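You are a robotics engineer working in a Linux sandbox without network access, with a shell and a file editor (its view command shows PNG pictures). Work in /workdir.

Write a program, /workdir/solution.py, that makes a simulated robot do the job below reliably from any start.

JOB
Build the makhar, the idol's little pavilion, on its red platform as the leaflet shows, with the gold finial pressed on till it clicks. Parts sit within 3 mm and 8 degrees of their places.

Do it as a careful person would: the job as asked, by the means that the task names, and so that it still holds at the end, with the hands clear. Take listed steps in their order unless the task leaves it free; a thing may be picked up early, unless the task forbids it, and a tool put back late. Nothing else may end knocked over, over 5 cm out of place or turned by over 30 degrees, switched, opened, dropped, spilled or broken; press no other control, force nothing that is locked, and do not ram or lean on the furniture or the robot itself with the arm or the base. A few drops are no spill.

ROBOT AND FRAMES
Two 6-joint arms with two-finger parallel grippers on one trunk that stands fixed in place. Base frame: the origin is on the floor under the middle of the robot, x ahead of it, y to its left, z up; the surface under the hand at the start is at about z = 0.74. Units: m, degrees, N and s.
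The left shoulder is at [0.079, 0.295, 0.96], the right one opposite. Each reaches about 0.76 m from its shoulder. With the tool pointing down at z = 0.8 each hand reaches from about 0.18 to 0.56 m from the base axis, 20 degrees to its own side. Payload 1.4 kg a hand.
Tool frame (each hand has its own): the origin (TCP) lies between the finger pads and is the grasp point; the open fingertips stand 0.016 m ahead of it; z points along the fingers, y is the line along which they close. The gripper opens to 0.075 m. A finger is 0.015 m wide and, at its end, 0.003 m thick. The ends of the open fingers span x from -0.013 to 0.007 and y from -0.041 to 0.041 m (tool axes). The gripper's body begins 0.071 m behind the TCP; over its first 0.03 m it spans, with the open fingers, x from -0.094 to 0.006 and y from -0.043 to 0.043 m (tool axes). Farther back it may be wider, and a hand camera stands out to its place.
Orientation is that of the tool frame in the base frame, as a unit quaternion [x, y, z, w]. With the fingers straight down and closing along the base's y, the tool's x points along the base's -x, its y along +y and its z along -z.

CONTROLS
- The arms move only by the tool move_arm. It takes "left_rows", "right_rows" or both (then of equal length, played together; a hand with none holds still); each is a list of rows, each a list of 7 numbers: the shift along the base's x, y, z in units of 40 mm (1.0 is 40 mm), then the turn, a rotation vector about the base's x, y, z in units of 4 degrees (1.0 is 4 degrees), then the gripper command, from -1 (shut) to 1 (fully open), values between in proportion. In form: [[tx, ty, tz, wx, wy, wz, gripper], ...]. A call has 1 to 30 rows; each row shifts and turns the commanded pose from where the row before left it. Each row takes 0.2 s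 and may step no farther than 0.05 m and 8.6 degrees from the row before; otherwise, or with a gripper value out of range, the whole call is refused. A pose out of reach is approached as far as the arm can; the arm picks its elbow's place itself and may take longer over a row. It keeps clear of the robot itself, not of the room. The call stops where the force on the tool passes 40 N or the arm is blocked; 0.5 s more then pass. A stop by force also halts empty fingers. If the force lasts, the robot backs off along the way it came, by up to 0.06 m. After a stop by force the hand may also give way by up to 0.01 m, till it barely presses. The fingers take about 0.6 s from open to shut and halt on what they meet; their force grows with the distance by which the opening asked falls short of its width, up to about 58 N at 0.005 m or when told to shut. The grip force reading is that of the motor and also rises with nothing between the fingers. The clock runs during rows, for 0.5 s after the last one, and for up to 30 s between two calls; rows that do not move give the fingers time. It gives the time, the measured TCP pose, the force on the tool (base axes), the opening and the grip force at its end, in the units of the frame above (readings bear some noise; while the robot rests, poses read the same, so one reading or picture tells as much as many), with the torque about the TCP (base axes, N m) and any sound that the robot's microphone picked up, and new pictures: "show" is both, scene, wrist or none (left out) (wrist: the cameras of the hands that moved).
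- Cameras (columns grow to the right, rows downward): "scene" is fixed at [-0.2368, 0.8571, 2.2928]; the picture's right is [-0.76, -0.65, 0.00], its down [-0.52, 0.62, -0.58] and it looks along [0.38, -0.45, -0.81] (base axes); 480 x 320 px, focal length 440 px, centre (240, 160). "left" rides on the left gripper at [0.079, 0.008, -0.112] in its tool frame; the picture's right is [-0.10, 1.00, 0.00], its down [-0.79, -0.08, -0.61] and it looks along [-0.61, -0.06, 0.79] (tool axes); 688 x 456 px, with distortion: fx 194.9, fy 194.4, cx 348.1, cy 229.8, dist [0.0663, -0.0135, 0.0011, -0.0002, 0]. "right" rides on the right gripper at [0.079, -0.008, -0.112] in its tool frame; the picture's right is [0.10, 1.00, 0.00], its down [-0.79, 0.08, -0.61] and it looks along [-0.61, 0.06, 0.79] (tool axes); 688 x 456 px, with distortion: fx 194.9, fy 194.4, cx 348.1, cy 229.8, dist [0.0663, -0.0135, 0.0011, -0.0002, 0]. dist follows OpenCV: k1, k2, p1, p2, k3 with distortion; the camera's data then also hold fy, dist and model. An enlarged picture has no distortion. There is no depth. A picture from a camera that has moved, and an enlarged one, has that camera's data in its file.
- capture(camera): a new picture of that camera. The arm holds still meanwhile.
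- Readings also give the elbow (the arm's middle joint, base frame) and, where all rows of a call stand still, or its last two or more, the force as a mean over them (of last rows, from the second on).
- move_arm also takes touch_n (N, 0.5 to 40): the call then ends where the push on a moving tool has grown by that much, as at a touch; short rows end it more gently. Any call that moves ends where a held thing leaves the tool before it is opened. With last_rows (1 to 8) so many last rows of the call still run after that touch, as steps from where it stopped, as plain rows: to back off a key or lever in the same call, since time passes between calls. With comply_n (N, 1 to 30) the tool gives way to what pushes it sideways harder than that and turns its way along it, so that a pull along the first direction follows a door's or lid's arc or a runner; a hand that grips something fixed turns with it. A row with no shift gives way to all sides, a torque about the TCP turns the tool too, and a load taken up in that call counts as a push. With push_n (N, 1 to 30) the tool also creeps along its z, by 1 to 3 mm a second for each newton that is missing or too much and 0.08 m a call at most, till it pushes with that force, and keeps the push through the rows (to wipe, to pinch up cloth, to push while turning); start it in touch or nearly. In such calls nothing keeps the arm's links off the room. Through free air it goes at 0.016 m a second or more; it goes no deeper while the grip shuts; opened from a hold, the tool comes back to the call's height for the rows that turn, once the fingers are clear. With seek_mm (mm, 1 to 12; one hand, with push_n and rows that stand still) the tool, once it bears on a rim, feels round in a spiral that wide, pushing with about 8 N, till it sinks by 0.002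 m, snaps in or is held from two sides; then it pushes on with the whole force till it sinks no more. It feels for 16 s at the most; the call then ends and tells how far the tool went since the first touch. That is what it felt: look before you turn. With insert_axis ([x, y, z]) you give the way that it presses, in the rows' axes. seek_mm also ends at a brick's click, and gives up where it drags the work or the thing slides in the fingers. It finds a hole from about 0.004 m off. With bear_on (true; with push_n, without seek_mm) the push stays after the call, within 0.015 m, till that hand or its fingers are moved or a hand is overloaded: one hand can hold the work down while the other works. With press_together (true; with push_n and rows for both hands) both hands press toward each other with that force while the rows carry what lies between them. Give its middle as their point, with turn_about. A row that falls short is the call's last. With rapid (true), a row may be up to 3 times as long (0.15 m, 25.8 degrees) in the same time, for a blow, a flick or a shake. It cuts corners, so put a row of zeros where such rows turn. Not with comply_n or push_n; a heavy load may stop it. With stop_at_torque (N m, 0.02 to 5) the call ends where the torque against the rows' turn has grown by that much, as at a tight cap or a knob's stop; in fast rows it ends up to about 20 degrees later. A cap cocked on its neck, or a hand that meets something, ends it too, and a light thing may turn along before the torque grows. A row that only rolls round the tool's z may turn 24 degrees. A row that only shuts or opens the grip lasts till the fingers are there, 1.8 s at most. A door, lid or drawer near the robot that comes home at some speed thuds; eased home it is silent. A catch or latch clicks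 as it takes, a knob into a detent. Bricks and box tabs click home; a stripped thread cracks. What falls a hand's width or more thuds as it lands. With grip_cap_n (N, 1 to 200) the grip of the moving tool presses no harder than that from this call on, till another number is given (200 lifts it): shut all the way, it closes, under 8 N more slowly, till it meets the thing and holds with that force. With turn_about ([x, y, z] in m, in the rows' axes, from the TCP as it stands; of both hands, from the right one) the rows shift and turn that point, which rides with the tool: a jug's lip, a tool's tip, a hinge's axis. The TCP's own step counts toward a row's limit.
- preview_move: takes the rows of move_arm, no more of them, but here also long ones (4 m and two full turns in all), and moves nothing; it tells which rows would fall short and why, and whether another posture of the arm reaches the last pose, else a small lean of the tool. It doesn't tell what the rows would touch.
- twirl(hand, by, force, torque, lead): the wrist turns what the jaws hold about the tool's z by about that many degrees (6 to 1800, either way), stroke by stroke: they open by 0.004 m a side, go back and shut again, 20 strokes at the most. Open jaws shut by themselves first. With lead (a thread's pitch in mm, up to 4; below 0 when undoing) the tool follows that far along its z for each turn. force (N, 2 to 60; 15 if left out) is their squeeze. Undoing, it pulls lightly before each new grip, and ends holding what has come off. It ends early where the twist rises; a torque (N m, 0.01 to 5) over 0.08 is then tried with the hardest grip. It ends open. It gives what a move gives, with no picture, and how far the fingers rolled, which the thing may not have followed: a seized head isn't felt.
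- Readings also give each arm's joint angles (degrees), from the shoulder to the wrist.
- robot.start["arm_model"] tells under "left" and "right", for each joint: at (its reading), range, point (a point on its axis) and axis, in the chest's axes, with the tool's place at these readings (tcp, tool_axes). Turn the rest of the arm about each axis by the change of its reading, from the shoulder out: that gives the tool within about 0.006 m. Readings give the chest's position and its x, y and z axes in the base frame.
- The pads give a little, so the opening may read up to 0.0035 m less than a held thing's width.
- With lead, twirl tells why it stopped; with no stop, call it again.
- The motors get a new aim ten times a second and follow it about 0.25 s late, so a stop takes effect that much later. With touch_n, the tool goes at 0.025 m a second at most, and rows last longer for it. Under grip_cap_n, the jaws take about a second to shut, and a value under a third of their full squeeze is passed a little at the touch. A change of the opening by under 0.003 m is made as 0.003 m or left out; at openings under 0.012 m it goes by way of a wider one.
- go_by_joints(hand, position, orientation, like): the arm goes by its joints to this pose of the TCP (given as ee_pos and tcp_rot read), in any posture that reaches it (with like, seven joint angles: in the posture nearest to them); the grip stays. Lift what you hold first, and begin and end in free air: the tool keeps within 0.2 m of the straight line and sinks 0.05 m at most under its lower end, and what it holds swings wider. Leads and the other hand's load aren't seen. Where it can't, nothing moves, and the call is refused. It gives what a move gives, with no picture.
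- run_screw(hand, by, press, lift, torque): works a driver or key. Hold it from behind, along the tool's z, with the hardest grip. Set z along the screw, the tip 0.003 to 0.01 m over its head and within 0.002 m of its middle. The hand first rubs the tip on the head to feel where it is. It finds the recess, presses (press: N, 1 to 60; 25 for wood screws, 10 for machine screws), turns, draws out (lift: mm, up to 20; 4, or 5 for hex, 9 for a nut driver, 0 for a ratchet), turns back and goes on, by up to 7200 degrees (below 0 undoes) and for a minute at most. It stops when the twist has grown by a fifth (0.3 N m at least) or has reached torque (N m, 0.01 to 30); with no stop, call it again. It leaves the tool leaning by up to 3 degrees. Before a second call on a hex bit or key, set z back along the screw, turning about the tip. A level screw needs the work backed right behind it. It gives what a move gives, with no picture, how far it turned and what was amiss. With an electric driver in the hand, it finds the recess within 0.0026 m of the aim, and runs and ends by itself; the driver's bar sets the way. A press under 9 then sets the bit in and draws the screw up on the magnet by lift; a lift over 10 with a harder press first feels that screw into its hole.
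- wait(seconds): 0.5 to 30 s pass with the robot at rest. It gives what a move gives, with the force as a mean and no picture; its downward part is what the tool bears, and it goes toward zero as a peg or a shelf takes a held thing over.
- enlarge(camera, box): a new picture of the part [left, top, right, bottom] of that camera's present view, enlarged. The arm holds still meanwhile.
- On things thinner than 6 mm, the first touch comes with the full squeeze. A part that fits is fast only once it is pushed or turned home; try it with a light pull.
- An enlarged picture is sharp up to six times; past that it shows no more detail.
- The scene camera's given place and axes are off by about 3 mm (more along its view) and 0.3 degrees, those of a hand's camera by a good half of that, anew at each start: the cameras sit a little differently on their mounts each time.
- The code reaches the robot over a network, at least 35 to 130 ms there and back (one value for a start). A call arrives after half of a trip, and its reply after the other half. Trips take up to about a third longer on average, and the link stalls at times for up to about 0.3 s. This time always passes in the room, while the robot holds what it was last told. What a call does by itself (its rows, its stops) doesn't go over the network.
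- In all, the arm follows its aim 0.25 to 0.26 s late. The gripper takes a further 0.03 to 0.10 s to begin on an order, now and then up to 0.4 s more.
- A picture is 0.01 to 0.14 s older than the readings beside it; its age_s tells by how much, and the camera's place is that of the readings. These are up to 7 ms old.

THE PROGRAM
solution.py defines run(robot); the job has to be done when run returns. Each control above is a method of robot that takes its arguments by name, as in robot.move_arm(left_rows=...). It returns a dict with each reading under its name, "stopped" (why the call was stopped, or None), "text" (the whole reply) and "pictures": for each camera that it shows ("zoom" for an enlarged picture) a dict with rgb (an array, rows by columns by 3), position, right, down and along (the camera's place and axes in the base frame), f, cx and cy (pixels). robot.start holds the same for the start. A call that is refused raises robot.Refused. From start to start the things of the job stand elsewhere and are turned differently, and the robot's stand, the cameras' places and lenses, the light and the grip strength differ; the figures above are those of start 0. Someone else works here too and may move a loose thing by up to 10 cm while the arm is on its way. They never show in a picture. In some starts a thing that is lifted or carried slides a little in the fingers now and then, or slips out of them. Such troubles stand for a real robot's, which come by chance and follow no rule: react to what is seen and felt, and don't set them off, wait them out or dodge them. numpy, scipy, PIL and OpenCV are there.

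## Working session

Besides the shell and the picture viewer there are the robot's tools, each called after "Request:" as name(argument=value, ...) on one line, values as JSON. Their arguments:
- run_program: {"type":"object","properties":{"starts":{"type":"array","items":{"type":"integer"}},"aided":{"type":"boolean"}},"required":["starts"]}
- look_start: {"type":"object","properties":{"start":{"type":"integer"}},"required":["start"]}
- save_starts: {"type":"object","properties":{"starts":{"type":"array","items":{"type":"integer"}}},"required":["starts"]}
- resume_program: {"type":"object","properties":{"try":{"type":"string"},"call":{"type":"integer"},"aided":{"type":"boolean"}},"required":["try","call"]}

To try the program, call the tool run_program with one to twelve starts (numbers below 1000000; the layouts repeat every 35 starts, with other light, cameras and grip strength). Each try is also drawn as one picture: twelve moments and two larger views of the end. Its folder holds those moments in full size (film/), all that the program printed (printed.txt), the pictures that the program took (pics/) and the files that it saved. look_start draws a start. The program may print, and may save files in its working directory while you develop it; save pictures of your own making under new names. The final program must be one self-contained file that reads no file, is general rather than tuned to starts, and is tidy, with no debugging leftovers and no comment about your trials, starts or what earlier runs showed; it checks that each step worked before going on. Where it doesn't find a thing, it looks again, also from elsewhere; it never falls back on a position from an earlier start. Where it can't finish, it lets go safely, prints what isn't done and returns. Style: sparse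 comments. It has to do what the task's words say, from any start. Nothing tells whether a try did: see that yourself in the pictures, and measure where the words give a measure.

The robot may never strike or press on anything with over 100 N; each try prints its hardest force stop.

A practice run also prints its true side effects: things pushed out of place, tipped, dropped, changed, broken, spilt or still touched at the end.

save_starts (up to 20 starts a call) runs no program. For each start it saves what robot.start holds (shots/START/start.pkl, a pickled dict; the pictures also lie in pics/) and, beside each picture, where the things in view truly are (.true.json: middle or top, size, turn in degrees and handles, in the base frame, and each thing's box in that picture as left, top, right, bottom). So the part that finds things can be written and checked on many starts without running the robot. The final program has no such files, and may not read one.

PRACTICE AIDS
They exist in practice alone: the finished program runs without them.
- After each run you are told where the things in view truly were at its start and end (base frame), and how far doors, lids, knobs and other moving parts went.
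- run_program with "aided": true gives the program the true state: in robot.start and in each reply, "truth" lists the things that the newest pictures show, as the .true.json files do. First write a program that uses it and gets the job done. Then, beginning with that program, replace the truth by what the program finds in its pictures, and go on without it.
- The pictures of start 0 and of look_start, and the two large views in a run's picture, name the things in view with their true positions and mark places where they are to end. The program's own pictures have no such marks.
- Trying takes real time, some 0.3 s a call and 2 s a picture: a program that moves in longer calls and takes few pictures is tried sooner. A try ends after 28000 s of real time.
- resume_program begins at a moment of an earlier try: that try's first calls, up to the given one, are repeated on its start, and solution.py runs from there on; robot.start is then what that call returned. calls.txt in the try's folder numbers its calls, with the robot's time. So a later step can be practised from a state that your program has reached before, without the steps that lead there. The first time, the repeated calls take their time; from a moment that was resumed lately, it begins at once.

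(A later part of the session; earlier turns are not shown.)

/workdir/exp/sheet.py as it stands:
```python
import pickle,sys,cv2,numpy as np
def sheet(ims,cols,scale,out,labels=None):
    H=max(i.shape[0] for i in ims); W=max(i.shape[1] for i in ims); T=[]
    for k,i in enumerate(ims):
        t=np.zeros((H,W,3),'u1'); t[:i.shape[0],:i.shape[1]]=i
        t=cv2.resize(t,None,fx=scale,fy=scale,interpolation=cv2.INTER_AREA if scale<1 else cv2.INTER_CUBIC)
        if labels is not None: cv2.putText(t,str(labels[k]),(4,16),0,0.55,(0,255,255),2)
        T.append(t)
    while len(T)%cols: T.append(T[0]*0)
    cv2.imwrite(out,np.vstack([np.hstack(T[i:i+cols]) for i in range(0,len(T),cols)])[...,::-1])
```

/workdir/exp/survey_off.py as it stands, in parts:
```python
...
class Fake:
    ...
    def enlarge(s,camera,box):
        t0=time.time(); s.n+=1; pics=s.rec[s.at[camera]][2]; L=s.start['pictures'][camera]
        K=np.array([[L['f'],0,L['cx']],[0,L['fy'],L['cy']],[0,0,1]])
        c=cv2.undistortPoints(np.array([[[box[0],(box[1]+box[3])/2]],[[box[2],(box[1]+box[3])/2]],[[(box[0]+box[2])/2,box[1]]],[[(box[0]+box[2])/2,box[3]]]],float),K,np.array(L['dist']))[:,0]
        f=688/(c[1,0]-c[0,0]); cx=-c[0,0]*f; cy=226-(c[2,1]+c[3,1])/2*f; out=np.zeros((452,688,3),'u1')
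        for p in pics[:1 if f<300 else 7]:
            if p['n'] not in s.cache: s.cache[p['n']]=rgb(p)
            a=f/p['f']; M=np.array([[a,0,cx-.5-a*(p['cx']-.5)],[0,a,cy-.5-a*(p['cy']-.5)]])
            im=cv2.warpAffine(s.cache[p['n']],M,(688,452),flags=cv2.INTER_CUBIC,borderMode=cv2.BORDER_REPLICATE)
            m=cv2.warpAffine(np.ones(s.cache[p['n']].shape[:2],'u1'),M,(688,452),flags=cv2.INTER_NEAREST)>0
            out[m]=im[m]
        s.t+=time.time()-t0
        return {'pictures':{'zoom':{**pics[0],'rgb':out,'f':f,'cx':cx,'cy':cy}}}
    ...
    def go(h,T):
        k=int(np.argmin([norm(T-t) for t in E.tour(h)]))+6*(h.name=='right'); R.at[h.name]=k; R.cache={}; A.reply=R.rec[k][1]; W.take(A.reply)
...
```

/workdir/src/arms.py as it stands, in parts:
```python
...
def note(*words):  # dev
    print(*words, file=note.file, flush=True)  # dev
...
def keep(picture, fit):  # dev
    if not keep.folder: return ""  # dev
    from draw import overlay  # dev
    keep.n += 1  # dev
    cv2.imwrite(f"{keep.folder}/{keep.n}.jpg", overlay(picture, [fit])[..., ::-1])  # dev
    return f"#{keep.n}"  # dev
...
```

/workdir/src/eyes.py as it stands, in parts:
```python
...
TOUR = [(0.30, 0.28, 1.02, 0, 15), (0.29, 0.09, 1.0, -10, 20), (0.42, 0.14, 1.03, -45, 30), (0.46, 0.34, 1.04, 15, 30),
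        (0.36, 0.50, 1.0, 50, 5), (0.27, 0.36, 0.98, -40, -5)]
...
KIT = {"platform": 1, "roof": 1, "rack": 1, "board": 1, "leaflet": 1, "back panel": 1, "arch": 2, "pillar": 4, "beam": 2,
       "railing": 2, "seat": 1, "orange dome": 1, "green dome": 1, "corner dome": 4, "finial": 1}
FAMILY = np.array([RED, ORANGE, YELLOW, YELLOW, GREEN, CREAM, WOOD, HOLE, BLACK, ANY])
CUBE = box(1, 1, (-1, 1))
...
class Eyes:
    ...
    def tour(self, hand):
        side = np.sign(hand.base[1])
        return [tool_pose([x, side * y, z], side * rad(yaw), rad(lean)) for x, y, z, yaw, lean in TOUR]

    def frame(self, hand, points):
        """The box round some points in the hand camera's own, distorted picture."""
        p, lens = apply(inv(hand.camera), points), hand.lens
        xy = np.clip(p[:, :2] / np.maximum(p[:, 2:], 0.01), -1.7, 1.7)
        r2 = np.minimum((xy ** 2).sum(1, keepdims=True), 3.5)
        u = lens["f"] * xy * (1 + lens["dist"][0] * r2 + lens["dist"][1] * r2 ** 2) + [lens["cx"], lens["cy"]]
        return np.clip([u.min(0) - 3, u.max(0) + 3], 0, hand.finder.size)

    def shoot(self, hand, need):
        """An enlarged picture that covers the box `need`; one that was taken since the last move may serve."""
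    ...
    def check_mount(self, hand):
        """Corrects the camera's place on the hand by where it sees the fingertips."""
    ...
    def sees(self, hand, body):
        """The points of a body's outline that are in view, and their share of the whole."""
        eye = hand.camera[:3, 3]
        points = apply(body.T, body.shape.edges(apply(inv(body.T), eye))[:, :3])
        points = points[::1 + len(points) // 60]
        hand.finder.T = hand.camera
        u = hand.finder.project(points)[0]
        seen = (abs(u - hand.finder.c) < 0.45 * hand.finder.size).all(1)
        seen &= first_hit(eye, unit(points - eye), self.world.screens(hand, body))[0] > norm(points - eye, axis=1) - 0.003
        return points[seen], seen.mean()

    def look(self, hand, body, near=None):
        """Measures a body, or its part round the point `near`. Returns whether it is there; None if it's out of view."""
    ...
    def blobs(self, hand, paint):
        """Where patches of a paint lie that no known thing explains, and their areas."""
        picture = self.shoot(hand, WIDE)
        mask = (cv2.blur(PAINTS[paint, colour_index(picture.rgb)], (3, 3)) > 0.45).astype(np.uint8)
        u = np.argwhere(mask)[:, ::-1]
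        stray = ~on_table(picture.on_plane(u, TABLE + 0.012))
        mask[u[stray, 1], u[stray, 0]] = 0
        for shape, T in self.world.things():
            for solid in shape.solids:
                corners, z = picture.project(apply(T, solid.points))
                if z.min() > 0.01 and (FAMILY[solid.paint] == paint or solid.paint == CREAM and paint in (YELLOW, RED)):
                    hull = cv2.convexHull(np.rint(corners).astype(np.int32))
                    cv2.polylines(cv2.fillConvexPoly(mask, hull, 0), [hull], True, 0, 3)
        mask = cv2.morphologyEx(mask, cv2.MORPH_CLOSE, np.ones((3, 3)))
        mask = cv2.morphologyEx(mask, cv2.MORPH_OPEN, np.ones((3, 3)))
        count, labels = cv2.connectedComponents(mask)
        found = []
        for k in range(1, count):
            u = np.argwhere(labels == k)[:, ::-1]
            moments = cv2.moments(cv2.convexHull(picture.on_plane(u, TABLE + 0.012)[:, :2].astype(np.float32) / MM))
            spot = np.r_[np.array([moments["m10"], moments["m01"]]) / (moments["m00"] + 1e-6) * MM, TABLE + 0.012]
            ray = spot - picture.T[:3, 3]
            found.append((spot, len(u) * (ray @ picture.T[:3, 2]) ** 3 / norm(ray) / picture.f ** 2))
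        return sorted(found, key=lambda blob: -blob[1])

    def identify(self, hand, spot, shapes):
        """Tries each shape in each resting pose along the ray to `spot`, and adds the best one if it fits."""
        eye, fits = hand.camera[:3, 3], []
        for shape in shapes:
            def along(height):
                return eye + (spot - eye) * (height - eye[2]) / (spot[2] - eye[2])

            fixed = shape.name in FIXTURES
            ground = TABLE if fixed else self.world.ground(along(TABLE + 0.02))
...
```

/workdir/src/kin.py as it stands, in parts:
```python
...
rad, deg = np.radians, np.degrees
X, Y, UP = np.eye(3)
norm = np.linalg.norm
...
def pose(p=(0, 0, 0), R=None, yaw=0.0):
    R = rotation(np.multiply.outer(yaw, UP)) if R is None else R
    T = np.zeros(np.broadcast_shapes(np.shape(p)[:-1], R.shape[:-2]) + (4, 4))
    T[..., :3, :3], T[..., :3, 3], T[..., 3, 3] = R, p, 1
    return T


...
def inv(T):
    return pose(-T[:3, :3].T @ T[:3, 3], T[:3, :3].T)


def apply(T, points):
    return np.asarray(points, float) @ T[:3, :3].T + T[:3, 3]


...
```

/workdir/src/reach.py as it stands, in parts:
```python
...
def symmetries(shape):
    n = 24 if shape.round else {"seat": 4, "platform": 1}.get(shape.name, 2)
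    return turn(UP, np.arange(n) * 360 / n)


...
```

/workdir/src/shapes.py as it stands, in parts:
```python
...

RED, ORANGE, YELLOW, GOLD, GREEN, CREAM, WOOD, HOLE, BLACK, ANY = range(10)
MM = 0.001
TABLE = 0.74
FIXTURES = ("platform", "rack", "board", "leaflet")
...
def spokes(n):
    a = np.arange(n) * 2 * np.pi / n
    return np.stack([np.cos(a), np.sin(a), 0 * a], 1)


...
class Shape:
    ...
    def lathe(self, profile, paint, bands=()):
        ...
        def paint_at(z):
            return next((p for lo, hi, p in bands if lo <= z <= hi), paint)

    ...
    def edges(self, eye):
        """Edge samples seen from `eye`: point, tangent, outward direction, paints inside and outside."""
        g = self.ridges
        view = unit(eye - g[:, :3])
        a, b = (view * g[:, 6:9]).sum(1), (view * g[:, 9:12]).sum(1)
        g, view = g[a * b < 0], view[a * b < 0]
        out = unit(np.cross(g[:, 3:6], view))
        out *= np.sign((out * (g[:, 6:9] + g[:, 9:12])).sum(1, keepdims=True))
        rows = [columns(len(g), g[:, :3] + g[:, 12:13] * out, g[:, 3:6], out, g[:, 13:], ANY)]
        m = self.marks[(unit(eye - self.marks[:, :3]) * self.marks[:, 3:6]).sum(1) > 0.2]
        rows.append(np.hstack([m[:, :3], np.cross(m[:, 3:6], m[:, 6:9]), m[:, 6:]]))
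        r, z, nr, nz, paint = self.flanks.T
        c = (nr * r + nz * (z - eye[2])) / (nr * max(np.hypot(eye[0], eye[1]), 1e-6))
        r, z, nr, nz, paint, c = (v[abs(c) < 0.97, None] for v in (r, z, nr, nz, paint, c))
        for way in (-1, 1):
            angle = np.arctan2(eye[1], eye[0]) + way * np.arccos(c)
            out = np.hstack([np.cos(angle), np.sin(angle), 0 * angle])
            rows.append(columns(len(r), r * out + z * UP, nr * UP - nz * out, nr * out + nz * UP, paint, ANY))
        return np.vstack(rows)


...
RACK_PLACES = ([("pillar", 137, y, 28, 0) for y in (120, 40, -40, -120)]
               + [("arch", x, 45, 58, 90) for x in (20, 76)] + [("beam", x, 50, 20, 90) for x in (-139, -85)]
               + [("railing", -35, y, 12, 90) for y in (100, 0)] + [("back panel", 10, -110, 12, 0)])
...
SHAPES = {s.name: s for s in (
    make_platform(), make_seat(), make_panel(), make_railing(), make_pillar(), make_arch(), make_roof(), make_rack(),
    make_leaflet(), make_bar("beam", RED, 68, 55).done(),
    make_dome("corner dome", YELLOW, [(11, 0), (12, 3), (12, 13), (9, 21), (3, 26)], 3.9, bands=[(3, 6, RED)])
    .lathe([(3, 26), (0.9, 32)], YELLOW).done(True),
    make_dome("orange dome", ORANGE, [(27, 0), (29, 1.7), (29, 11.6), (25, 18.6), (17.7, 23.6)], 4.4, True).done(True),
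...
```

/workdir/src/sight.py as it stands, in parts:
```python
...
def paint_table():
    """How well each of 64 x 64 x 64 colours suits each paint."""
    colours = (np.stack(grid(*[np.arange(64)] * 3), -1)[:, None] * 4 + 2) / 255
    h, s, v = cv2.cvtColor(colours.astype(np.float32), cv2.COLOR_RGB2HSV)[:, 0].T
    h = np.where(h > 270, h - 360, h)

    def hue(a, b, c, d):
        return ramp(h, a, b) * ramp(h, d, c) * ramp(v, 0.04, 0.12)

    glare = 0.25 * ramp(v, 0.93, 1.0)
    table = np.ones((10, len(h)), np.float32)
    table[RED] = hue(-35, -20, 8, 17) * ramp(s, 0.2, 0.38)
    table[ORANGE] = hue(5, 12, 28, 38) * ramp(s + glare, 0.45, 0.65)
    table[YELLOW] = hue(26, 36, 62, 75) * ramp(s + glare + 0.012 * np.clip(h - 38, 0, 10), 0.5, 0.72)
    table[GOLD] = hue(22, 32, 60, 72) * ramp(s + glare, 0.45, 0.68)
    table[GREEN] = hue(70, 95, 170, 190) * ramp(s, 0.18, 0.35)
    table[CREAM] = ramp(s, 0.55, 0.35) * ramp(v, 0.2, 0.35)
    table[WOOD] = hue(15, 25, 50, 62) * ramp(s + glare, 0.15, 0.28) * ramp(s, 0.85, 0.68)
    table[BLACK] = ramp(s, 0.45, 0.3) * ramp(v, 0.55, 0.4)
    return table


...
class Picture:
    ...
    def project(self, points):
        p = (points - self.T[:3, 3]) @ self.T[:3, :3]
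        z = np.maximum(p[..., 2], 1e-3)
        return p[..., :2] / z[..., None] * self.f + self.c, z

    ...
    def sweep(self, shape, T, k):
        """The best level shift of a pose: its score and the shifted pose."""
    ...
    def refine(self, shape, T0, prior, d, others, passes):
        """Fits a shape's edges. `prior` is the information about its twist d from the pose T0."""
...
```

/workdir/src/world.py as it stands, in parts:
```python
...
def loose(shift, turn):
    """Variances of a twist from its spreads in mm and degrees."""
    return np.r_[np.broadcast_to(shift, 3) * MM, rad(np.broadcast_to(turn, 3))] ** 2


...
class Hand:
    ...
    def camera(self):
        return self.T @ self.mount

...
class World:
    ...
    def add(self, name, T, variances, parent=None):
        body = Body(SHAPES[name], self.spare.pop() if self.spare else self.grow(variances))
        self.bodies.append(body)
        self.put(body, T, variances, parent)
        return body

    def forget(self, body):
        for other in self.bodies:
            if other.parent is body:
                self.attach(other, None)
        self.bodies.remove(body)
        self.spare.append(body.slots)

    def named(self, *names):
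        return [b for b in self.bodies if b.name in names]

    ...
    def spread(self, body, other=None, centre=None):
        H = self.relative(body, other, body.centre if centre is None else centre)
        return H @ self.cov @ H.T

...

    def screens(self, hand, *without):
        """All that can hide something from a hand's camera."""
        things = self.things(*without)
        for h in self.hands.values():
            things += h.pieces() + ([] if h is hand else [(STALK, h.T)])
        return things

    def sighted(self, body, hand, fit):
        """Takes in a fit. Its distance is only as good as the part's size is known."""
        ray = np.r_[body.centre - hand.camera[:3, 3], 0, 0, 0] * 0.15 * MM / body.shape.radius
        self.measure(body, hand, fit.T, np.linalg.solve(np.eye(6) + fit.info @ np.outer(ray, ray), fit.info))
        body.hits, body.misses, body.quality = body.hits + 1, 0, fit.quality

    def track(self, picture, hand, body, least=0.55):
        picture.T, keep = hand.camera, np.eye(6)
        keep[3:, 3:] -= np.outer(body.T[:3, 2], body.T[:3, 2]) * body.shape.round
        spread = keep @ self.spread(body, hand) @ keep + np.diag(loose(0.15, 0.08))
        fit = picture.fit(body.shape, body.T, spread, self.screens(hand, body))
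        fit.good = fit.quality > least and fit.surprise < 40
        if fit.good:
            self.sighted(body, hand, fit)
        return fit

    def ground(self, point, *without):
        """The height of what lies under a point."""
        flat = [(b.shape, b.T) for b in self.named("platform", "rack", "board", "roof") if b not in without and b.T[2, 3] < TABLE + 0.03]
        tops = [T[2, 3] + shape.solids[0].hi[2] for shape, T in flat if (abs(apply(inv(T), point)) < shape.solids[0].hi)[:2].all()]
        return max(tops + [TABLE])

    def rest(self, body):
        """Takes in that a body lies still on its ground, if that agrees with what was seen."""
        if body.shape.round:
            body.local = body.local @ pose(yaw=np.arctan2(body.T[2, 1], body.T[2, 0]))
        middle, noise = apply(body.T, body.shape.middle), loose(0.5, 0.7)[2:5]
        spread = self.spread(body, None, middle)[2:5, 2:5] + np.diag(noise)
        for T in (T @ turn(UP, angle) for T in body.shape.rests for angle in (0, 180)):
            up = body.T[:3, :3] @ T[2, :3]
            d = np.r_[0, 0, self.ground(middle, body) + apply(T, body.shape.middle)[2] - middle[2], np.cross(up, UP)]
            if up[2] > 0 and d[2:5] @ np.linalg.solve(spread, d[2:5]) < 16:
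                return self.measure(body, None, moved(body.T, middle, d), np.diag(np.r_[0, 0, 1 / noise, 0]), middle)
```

```bash
cd /workdir; cat > tools/show.py <<'E'
import sys; sys.path.insert(0,'/workdir/exp')
from sheet import *
d=sys.argv[1]; cols=int(sys.argv[2]); sc=float(sys.argv[3]); crop=float(sys.argv[4]); ns=sys.argv[5:]
ims=[cv2.imread(f'{d}/{n}.jpg')[...,::-1] for n in ns]
ims=[i[int(i.shape[0]*(1-min(1,1.3*crop))/2):int(i.shape[0]*(1+min(1,1.3*crop))/2),int(i.shape[1]*(1-crop)/2):int(i.shape[1]*(1+crop)/2)] for i in ims]
sheet(ims,cols,sc,'/tmp/a.png',ns)
E
python3 tools/show.py /tmp/s6 4 1.1 .5 6 7 10 11 12 13 14 15 21 37 74 77
```

```text
(no output)
```

View /tmp/a.png

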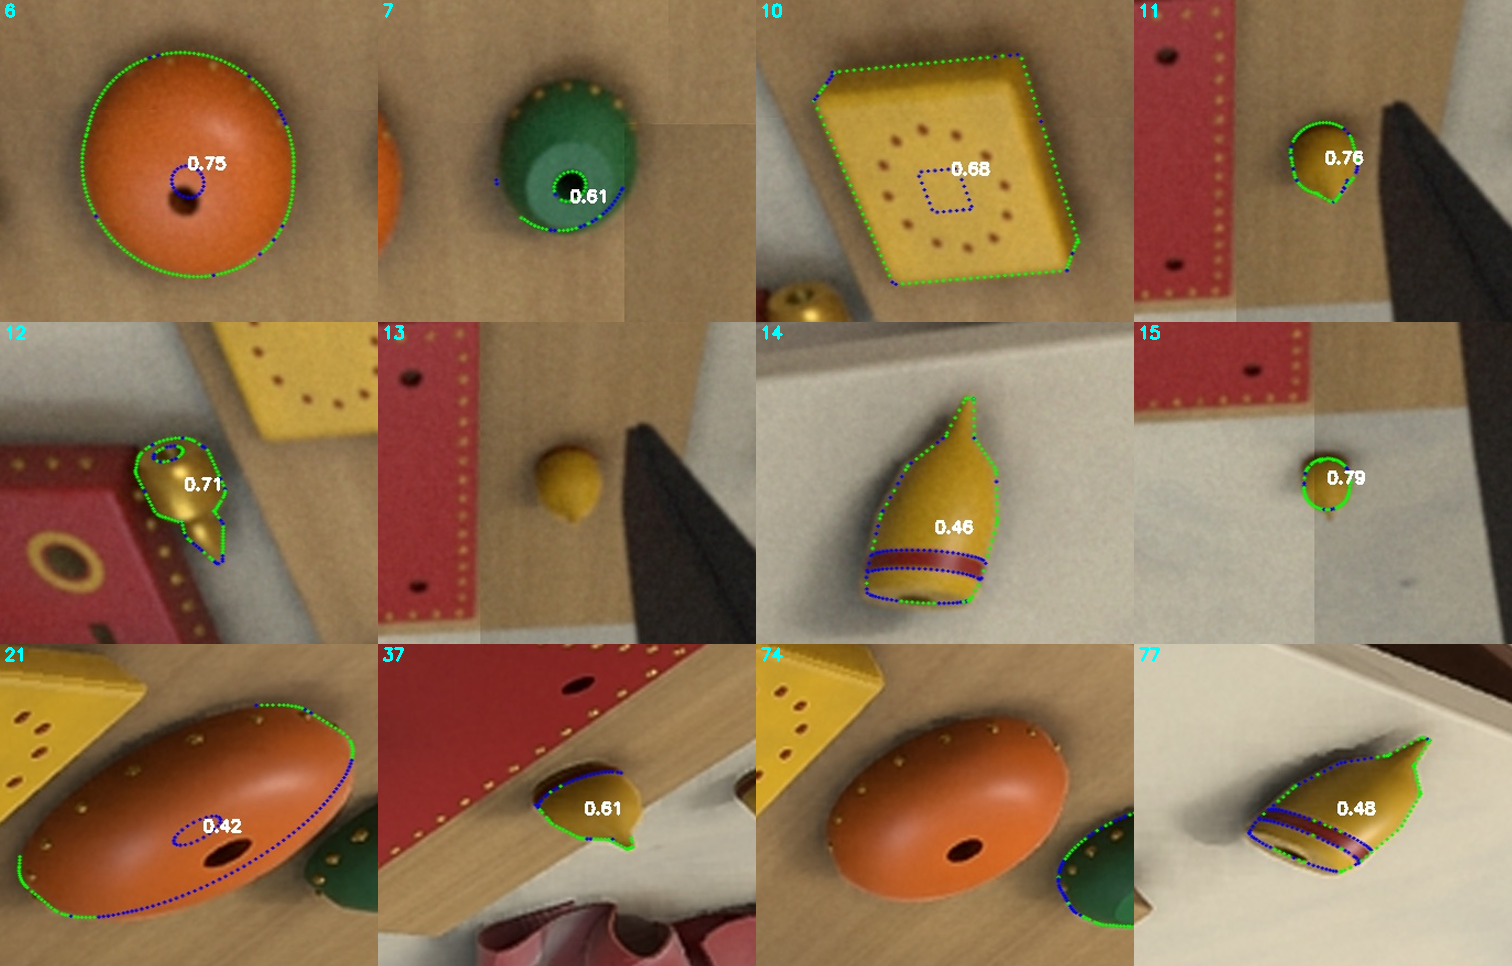

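```bash
cd /workdir; python3 - <<'E'
s=open('src/shapes.py').read()
s=s.replace("RED, ORANGE, YELLOW, GOLD, GREEN, CREAM, WOOD, HOLE, BLACK, ANY = range(10)","RED, ORANGE, YELLOW, GOLD, GREEN, CREAM, WOOD, HOLE, BLACK, WARM, ANY = range(11)")
s=s.replace("            return next((p for lo, hi, p in bands if lo <= z <= hi), paint)","            return WARM if any(lo - 1 <= z <= hi + 1 for lo, hi, _ in bands) else paint")
s=s.replace("bands=[(3, 6, RED)]","bands=[(3.8, 7, RED)]")
s=s.replace(".sum(1) > 0.2]",".sum(1) > 0.3]")
open('src/shapes.py','w').write(s)
s=open('src/sight.py').read()
s=s.replace("np.ones((10, len(h))","np.ones((ANY + 1, len(h))").replace("    return table\n","    table[WARM] = table[:GOLD].max(0)\n    return table\n")
open('src/sight.py','w').write(s)
s=open('src/world.py').read()
s=s.replace('''    def screens(self, hand, *without):
        """All that can hide something from a hand's camera."""
        things = self.things(*without)
''','''    def screens(self, hand, point, *without):
        """All that can hide something at `point` from a hand's camera."""
        things = self.things(*without, *[b for b in self.under(point) if b.name != "rack" and not any(w.parent is b for w in without)])
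''')
s=s.replace("self.screens(hand, body))","self.screens(hand, body.centre, body))")
a=s.index("    def ground("); b=s.index("    def rest(")
s=s[:a]+'''    def under(self, point):
        flat = [b for b in self.named("platform", "rack", "board", "roof") if b.T[2, 3] < TABLE + 0.03]
        return [b for b in flat if (abs(apply(inv(b.T), point)) < b.shape.solids[0].hi)[:2].all()]

    def ground(self, point, *without):
        return max([b.T[2, 3] + b.shape.solids[0].hi[2] for b in self.under(point) if b not in without] + [TABLE])

'''+s[b:]
open('src/world.py','w').write(s)
s=open('src/eyes.py').read()
s=s.replace("FAMILY = np.array([RED, ORANGE, YELLOW, YELLOW, GREEN, CREAM, WOOD, HOLE, BLACK, ANY])","FAMILY = [RED, ORANGE, YELLOW, YELLOW, GREEN, CREAM, WOOD]")
s=s.replace("self.world.screens(hand, body))","self.world.screens(hand, body.centre, body))")
s=s.replace("        for shape, T in self.world.things():\n            for solid","        for shape, T in self.world.things(*[b for b in self.world.bodies if b.misses]):\n            for solid")
a=s.index("    def identify(")
s=s[:a]+'''    def trials(self, hand, spot, shape):
        """Fits of a shape in its resting poses on the ray to `spot`."""
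        eye, fixed = hand.camera[:3, 3], shape.name in FIXTURES

        def along(height):
            return eye + (spot - eye) * (height - eye[2]) / (spot[2] - eye[2])

        grounds = [TABLE if fixed else self.world.ground(along(TABLE + 0.02) + 0.6 * shape.radius * out) for out in spokes(5)]
        ground, uneven, poses = np.mean(grounds), np.ptp(grounds) > 0.003 or shape.name == "arch", []
        for k, T in enumerate(shape.rests):
            yaws = np.arange(0, 360 if k else 360 / len(symmetries(shape)), 20 if shape.radius < 0.03 else 10 if k else 7.5)
            yaws = {"rack": [0], "board": [0], "leaflet": [-98, -90, -82]}.get(shape.name, yaws)
            poses.append(pose(along(ground + apply(T, shape.middle)[2]) * [1, 1, 0] + ground * UP, yaw=rad(yaws)) @ T)
        corners = np.vstack([apply(T, shape.middle + 1.35 * (shape.corners - shape.middle)) for T in np.vstack(poses)])
        picture = self.shoot(hand, self.frame(hand, corners))
        k = int(np.log2(max(shape.radius * picture.f / picture.project(spot)[1] / 13, 1)))
        variances = loose([15, 15, 0.2], [0.1, 0.1, 6]) if fixed else loose([15, 15, 5], 9) if uneven else loose([15, 15, 1], [2, 2, 9])
        prior = np.linalg.inv(np.diag(variances) + self.world.spread(hand, None, spot))
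        rough = [sorted((picture.sweep(shape, T, k) for T in group), key=lambda found: -found[0])[:3] for group in poses]
        passes = [(j, 9) for j in range(max(k - 2, 1), -1, -1)] + [(0, 5)]
        for score, T in sum(rough, []):
            if score >= 0.8 * max(group[0][0] for group in rough):
                fit = picture.refine(shape, T, prior, np.zeros(6), self.world.screens(hand, T[:3, 3]), passes)
                fit.shape, fit.guess, fit.variances = shape, T, variances
                fit.picture = picture  # dev
                yield fit

    def identify(self, hand, spot, shapes):
        fits = [fit for shape in shapes for fit in self.trials(hand, spot, shape)]
        fit = max(fits, key=lambda f: f.quality * (f.count > 30) - 0.003 * f.surprise)
        name, world = fit.shape.name, self.world
        note("IDENT", hand.name, spot[:2].round(3), name, "n %d q %.2f s %.0f tilt %.0f" % (fit.count, fit.quality, fit.surprise, deg(np.arccos(min(1, fit.T[2, 2])))), {s.name: round(float(max(f.quality for f in fits if f.shape is s)), 2) for s in shapes}, keep(fit.picture, fit))  # dev
        if fit.quality < (0.5 if fit.shape.paint == WOOD else 0.65) or fit.count < 30 or fit.surprise > 40:
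            return
        body = world.add(name, fit.T if name == "leaflet" else fit.guess, fit.variances)
        if name != "leaflet":
            world.sighted(body, hand, fit)
        for old in sorted([b for b in world.bodies if b.misses and not b.placed], key=lambda b: norm(b.centre - body.centre)):
            same = FAMILY[old.shape.paint] == FAMILY[body.shape.paint] and norm(old.centre - body.centre) < 0.02
            if same or old.name == name and len(world.named(name)) > KIT[name]:
                world.forget(old)
        if name == "rack":
            self.confirm(hand, [world.add(part, body.T @ pose(np.array([x, y, z]) * MM, yaw=rad(yaw)), loose([1.5, 1.5, 0.5], 0.7), body)
                                for part, x, y, z, yaw in RACK_PLACES])

    def missing(self):
        return [name for name, count in KIT.items() if sum(not b.misses or b.hits > 2 and name in FIXTURES or b.shape.paint == WOOD for b in self.world.named(name)) < count]

    def confirm(self, hand, bodies):
        for body in sorted(bodies, key=lambda b: list(KIT).index(b.name)):
            if body.name != "leaflet" and self.look(hand, body) is False and body.misses > max(2 * body.hits - 2, 1) and not body.placed:
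                note("FORGET", body.name)  # dev
                self.world.forget(body)

    def search(self, hand):
        """Looks for the missing things in what this hand's camera shows now."""
        for paint in (RED, WOOD, ORANGE, GREEN, YELLOW):
            names = [name for name in KIT if FAMILY[SHAPES[name].paint] == paint]
            for spot, area in self.blobs(hand, paint)[:9] if set(names) & set(self.missing()) else ():
                barred = ["rack" if spot[1] > 0 else "board"] + [name for name in FIXTURES if name not in self.missing()]
                barred += [place[0] for place in RACK_PLACES if not self.world.named("rack")]
                shapes = [SHAPES[name] for name in names if 0.25 < area / SHAPES[name].area < 2.6 and name not in barred]
                if any(s.name in self.missing() for s in shapes):
                    self.identify(hand, spot, shapes)

    def survey(self):
        """Tours the table with both hands until each part has been seen from two places."""
        for k in range(len(TOUR)):
            for hand in self.world.hands.values():
                if k > 1 and not self.missing() and all(b.hits > 1 or b.name == "leaflet" for b in self.world.bodies):
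                    return
                self.arms.go(hand, self.tour(hand)[k])
                note("TOUR", hand.name, k, self.missing())  # dev
                self.check_mount(hand)
                self.confirm(hand, [b for b in self.world.bodies if b.hits < 3 or b.misses or b.name in ("platform", "roof", "rack")])
                self.search(hand)
'''
open('src/eyes.py','w').write(s)
s=open('exp/survey_off.py').read()
s=s.replace("f=688/(c[1,0]-c[0,0]); cx=-c[0,0]*f;","f=min(600,688/(c[1,0]-c[0,0])); cx=344-(c[0,0]+c[1,0])/2*f;")
open('exp/survey_off.py','w').write(s)
E
python3 exp/survey_off.py 0 5 6 9 10 12 > /tmp/o1 2>&1 & python3 exp/survey_off.py 15 19 20 25 31 32 > /tmp/o2 2>&1; wait; cat /tmp/o1 /tmp/o2
```

```text
0 views 11 calls 113 cpu 9 missing ['corner dome'] extra ['finial'] weak [('leaflet', 0, 0), ('finial', 1, 0)] err med 0.6 [('corner dome', 125)]
     ora(356,328,23 t0) gre(449,553,10 t0) sea(316,244,20 t179) fin(674,300,11 t90) fin(357,156,10 t89) fin(504,517,8 t111) cor(461,478,29 t3) fin(334,454,22 t89)
5 views 11 calls 116 cpu 8 missing ['corner dome'] extra ['finial'] weak [('leaflet', 0, 0), ('finial', 1, 0), ('corner dome', 1, 0)] err med 0.2 []
     ora(307,169,23 t0) gre(409,400,10 t0) sea(271,81,20 t179) fin(351,89,22 t90) cor(440,376,9 t108) fin(558,290,30 t10) fin(325,295,30 t0) cor(307,360,15 t0)
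6 views 11 calls 106 cpu 7 missing ['corner dome'] extra ['finial'] weak [('leaflet', 0, 0)] err med 0.4 [('corner dome', 274), ('corner dome', 277)]
     ora(364,227,23 t0) gre(364,302,22 t0) sea(355,142,20 t179) fin(411,77,10 t90) cor(269,405,10 t107) fin(533,439,13 t87) fin(531,348,24 t85) fin(688,331,19 t1)
9 views 11 calls 155 cpu 13 missing ['pillar', 'corner dome'] extra ['railing', 'finial'] weak [('leaflet', 0, 0), ('pillar', 0, 7), ('pillar', 0, 6), ('pillar', 0, 6), ('pillar', 0, 8), ('railing', 2, 2), ('finial', 2, 2), ('corner dome', 2, 1), ('corner dome', 2, 1)] err med 1.5 [('railing', 3), ('pillar', 54), ('pillar', 54), ('pillar', 54), ('pillar', 54), ('beam', 3), ('corner dome', 183)]
     ora(413,324,23 t0) gre(414,399,23 t1) fin(482,222,22 t90) fin(640,151,11 t89) fin(569,440,25 t88) sea(354,245,20 t160) cor(396,471,27 t1) cor(376,547,15 t1)
10 views 11 calls 126 cpu 10 missing ['pillar', 'corner dome'] extra ['back panel', 'finial'] weak [('leaflet', 0, 0), ('pillar', 0, 4), ('pillar', 0, 6), ('pillar', 0, 5), ('pillar', 0, 5), ('back panel', 0, 2), ('finial', 1, 0)] err med 1.1 [('railing', 3), ('railing', 3), ('pillar', 51), ('pillar', 51), ('pillar', 50), ('pillar', 50)]
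     ora(358,217,24 t0) gre(343,428,10 t1) sea(294,124,18 t157) fin(499,60,7 t112) fin(475,456,8 t111) fin(522,408,11 t89) fin(347,273,22 t89)
12 views 11 calls 137 cpu 11 missing ['corner dome'] extra ['finial'] weak [('corner dome', 2, 2), ('leaflet', 0, 0)] err med 0.7 [('corner dome', 114)]
     cor(505,365,13 t107) fin(724,417,7 t88) ora(421,280,23 t0) gre(421,356,23 t1) sea(411,195,20 t179) fin(491,240,23 t88) fin(462,469,13 t83) cor(334,382,9 t106) fin(493,347,33 t3)
15 views 11 calls 147 cpu 14 missing ['pillar', 'corner dome'] extra ['green dome', 'finial'] weak [('leaflet', 0, 0), ('rack', 2, 1), ('pillar', 0, 5), ('pillar', 0, 5), ('pillar', 0, 7), ('pillar', 0, 6), ('green dome', 1, 4), ('corner dome', 2, 1), ('beam', 1, 0)] err med 1.4 [('pillar', 107), ('pillar', 107), ('pillar', 107), ('pillar', 107), ('beam', 23)]
     ora(371,270,23 t0) gre(458,-216,27 t131) gre(435,504,10 t0) fin(679,342,11 t90) fin(511,125,12 t85) cor(331,452,15 t0) sea(308,194,18 t162) cor(423,402,28 t1) cor(376,481,16 t4)
19 views 11 calls 108 cpu 8 missing ['corner dome'] extra ['finial'] weak [('leaflet', 0, 0), ('corner dome', 1, 0)] err med 0.6 []
     ora(363,175,23 t0) gre(396,407,11 t1) sea(352,91,21 t179) fin(407,298,30 t7) fin(438,61,22 t90) cor(424,386,11 t88) cor(277,375,12 t85) cor(699,239,16 t0)
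20 views 11 calls 106 cpu 11 missing ['corner dome'] extra ['finial'] weak [('leaflet', 0, 0), ('seat', 1, 0), ('rack', 1, 0), ('pillar', 0, 0), ('pillar', 0, 0), ('pillar', 0, 0), ('pillar', 0, 0), ('arch', 1, 0), ('arch', 0, 0), ('beam', 1, 0), ('beam', 1, 0), ('railing', 1, 0), ('railing', 1, 0), ('back panel', 1, 0)] err med 1.1 [('platform', 3), ('arch', 169), ('corner dome', 4), ('corner dome', 67)]
     ora(419,379,18 t1) gre(418,455,16 t2) fin(390,521,21 t10) fin(428,136,9 t90) fin(703,488,11 t85) fin(377,563,11 t90) fin(487,472,30 t4) cor(380,583,15 t0) sea(408,292,20 t179)
25 views 11 calls 122 cpu 9 missing ['pillar', 'corner dome'] extra ['finial'] weak [('leaflet', 0, 0), ('pillar', 0, 5), ('pillar', 0, 6), ('pillar', 0, 7), ('pillar', 0, 5), ('corner dome', 2, 1)] err med 0.8 [('pillar', 50), ('pillar', 50), ('pillar', 50), ('pillar', 50)]
     ora(367,279,23 t0) gre(507,488,11 t0) fin(514,433,20 t112) fin(361,-47,10 t89) cor(430,488,11 t88) fin(658,255,11 t89) sea(289,399,16 t166) cor(375,431,27 t0)
31 views 11 calls 107 cpu 7 missing ['corner dome'] extra ['finial'] weak [('leaflet', 0, 0)] err med 0.3 [('corner dome', 89), ('corner dome', 77)]
     ora(360,227,23 t0) gre(360,303,22 t0) sea(350,142,20 t179) fin(436,110,22 t89) cor(446,446,9 t109) fin(667,275,16 t8) fin(464,362,31 t1) fin(369,437,18 t0)
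32 views 11 calls 144 cpu 11 missing ['pillar', 'corner dome'] extra ['finial'] weak [('leaflet', 0, 0), ('pillar', 0, 5), ('pillar', 0, 6), ('pillar', 0, 6), ('pillar', 0, 7), ('finial', 1, 0)] err med 1.2 [('pillar', 50), ('pillar', 50), ('pillar', 50), ('pillar', 50)]
     ora(363,288,23 t0) gre(408,511,10 t0) sea(354,202,21 t179) fin(377,27,10 t89) fin(684,371,11 t90) fin(418,360,30 t1) fin(467,417,32 t4) fin(316,356,22 t90)
```

```bash
cd /workdir; grep -h "IDENT.* rack n" /tmp/s{9,10,15,20,25,32,0,5}/out.txt | cut -c1-100; grep -h "IDENT.* seat n" /tmp/s{0,5,9}/out.txt | cut -c1-140; grep -h "IDENT.*finial" /tmp/s{32,31}/out.txt | cut -c1-140 | head -24; grep -h MOUNT /tmp/s*/out.txt | cut -c1-40 | tr '\n' ' '
```

```text
IDENT left [ 0.6  -0.27] rack n 172 q 0.58 s 1 tilt 0 {'rack': 0.58} #8
IDENT left [ 0.56 -0.36] rack n 116 q 0.39 s 1 tilt 0 {'rack': 0.39} #5
IDENT right [ 0.55 -0.33] rack n 169 q 0.50 s 2 tilt 0 {'rack': 0.5} #22
IDENT left [ 0.52 -0.25] rack n 130 q 0.54 s 0 tilt 0 {'rack': 0.54} #6
IDENT right [ 0.27 -0.15] rack n 137 q 0.43 s 4 tilt 0 {'rack': 0.43} #25
IDENT left [ 0.26 -0.08] rack n 137 q 0.33 s 4 tilt 0 {'rack': 0.33} #50
IDENT right [ 0.72 -0.1 ] rack n 114 q 0.26 s 8 tilt 0 {'rack': 0.26} #71
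IDENT right [ 0.69 -0.11] rack n 151 q 0.36 s 2 tilt 0 {'rack': 0.36} #80
IDENT right [ 0.66 -0.17] rack n 145 q 0.34 s 3 tilt 0 {'rack': 0.34} #89
IDENT right [ 0.48 -0.11] rack n 62 q 0.92 s 1 tilt 0 {'rack': 0.92} #100
IDENT left [ 0.6  -0.32] rack n 165 q 0.58 s 0 tilt 0 {'rack': 0.58} #6
IDENT left [ 0.64 -0.35] rack n 152 q 0.50 s 1 tilt 0 {'rack': 0.5} #6
IDENT left [ 0.52 -0.21] rack n 168 q 0.65 s 7 tilt 0 {'rack': 0.65} #8
IDENT right [ 0.42 -0.38] rack n 187 q 0.74 s 11 tilt 0 {'rack': 0.74} #24
IDENT left [0.32 0.24] seat n 136 q 0.78 s 1 tilt 179 {'seat': 0.78} #22
IDENT left [0.27 0.08] seat n 140 q 0.79 s 0 tilt 180 {'seat': 0.79} #8
IDENT left [0.36 0.25] seat n 138 q 0.80 s 2 tilt 167 {'seat': 0.8} #27
IDENT left [0.36 0.25] seat n 176 q 0.80 s 5 tilt 19 {'seat': 0.8} #84
IDENT right [0.36 0.25] seat n 61 q 0.79 s 7 tilt 160 {'seat': 0.79} #126
IDENT left [0.42 0.36] finial n 57 q 0.78 s 14 tilt 8 {'seat': 0.19, 'corner dome': 0.71, 'finial': 0.78} #24
IDENT left [0.47 0.42] finial n 68 q 0.73 s 2 tilt 110 {'seat': 0.2, 'corner dome': 0.62, 'finial': 0.8} #25
IDENT left [0.32 0.37] corner dome n 76 q 0.79 s 0 tilt 3 {'corner dome': 0.79, 'finial': 0.81} #26
IDENT left [0.38 0.02] finial n 75 q 0.96 s 1 tilt 89 {'corner dome': 0.55, 'finial': 0.96} #27
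IDENT left [0.69 0.38] finial n 38 q 0.79 s 1 tilt 89 {'corner dome': 0.68, 'finial': 0.79} #28
IDENT right [0.69 0.38] finial n 32 q 0.76 s 5 tilt 95 {'corner dome': 0.6, 'finial': 0.76} #57
IDENT left [0.43 0.37] finial n 86 q 0.57 s 3 tilt 110 {'corner dome': 0.54, 'finial': 0.61} #77
IDENT left [0.48 0.43] finial n 69 q 0.61 s 7 tilt 85 {'corner dome': 0.59, 'finial': 0.61} #78
IDENT right [0.42 0.38] finial n 55 q 0.75 s 1 tilt 89 {'corner dome': 0.6, 'finial': 0.75} #93
IDENT right [0.32 0.39] corner dome n 50 q 0.76 s 1 tilt 0 {'corner dome': 0.76, 'finial': 0.73} #94
IDENT right [0.48 0.44] finial n 51 q 0.74 s 1 tilt 89 {'corner dome': 0.6, 'finial': 0.74} #95
IDENT right [0.31 0.39] finial n 41 q 0.81 s 3 tilt 93 {'corner dome': 0.75, 'finial': 0.81} #113
IDENT left [0.42 0.36] finial n 55 q 0.83 s 3 tilt 2 {'corner dome': 0.74, 'finial': 0.83} #128
IDENT left [0.47 0.42] finial n 64 q 0.82 s 6 tilt 5 {'corner dome': 0.76, 'finial': 0.82} #129
IDENT left [0.32 0.37] corner dome n 39 q 0.97 s 0 tilt 5 {'corner dome': 0.97, 'finial': 0.95} #138
IDENT right [0.32 0.39] finial n 33 q 0.85 s 2 tilt 93 {'corner dome': 0.68, 'finial': 0.85} #144
IDENT left [0.47 0.36] finial n 66 q 0.73 s 0 tilt 113 {'seat': 0.22, 'corner dome': 0.64, 'finial': 0.74} #11
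IDENT left [0.44 0.11] finial n 72 q 0.96 s 0 tilt 90 {'corner dome': 0.63, 'finial': 0.96} #12
IDENT left [0.45 0.44] corner dome n 108 q 0.72 s 2 tilt 109 {'corner dome': 0.72, 'finial': 0.72} #13
IDENT left [0.67 0.28] finial n 56 q 0.73 s 0 tilt 91 {'corner dome': 0.66, 'finial': 0.76} #14
IDENT left [0.37 0.43] finial n 55 q 0.82 s 23 tilt 9 {'corner dome': 0.65, 'finial': 0.82} #15
IDENT right [0.67 0.28] finial n 32 q 0.82 s 2 tilt 88 {'corner dome': 0.68, 'finial': 0.83} #37
IDENT left [0.48 0.37] corner dome n 76 q 0.67 s 7 tilt 113 {'seat': 0.19, 'corner dome': 0.67, 'finial': 0.62} #59
IDENT left [0.37 0.43] corner dome n 79 q 0.56 s 2 tilt 111 {'corner dome': 0.56, 'finial': 0.56} #60
MOUNT left 0.94 [ 0.33  0.04 -1.32] MOUNT right 0.9 [ 1.23 -0.23  0.98] MOUNT left 0.89 [ 0.56  0.67 -1.02] MOUNT right 0.96 [-2.17 -0.59  4.23] MOUNT left 0.95 [ 0.25  1.17 -4.56] MOUNT right 0.92 [-0.82  1.45  0.99] MOUNT left 0.93 [ 0.03  0.15 -2.74] MOUNT right 0.91 [ 2.91 -1.11 -1.22] MOUNT left 0.92 [ 2.42 -1.01  0.06] MOUNT right 0.84 [ 3.93  0.8  -1.7 ] MOUNT left 0.8 [ 0.76 -0.93 -0.82] MOUNT right 0.93 [ 2.12  0.41 -0.72] MOUNT left 0.95 [ 0.11  0.48 -3.27] MOUNT right 0.9 [-0.38 -1.57  0.07] MOUNT left 0.93 [-2.18 -0.59  0.81] MOUNT right 0.89 [ 1.86  0.23 -1.03] MOUNT left 0.95 [-3.05  0.06 -0.07] MOUNT right 0.83 [-1.08 -0.07  2.7 ] MOUNT left 0.93 [ 1.54 -0.58 -3.8 ] MOUNT right 0.94 [-0.79 -1.99  0.2 ] MOUNT left 0.87 [-1.32 -0.3   1.84] MOUNT right 0.95 [-1.31  0.62  0.87] MOUNT left 0.91 [-1.1  -0.91  0.16] MOUNT right 0.94 [ 2.54 -0.21 -0.31] 
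```

```bash
cd /workdir; python3 tools/show.py /tmp 3 .8 1 s9/8 s10/22 s15/6 s25/6 s20/25 s5/24 s9/84 s32/77 s31/59
```

```text
(no output)
```

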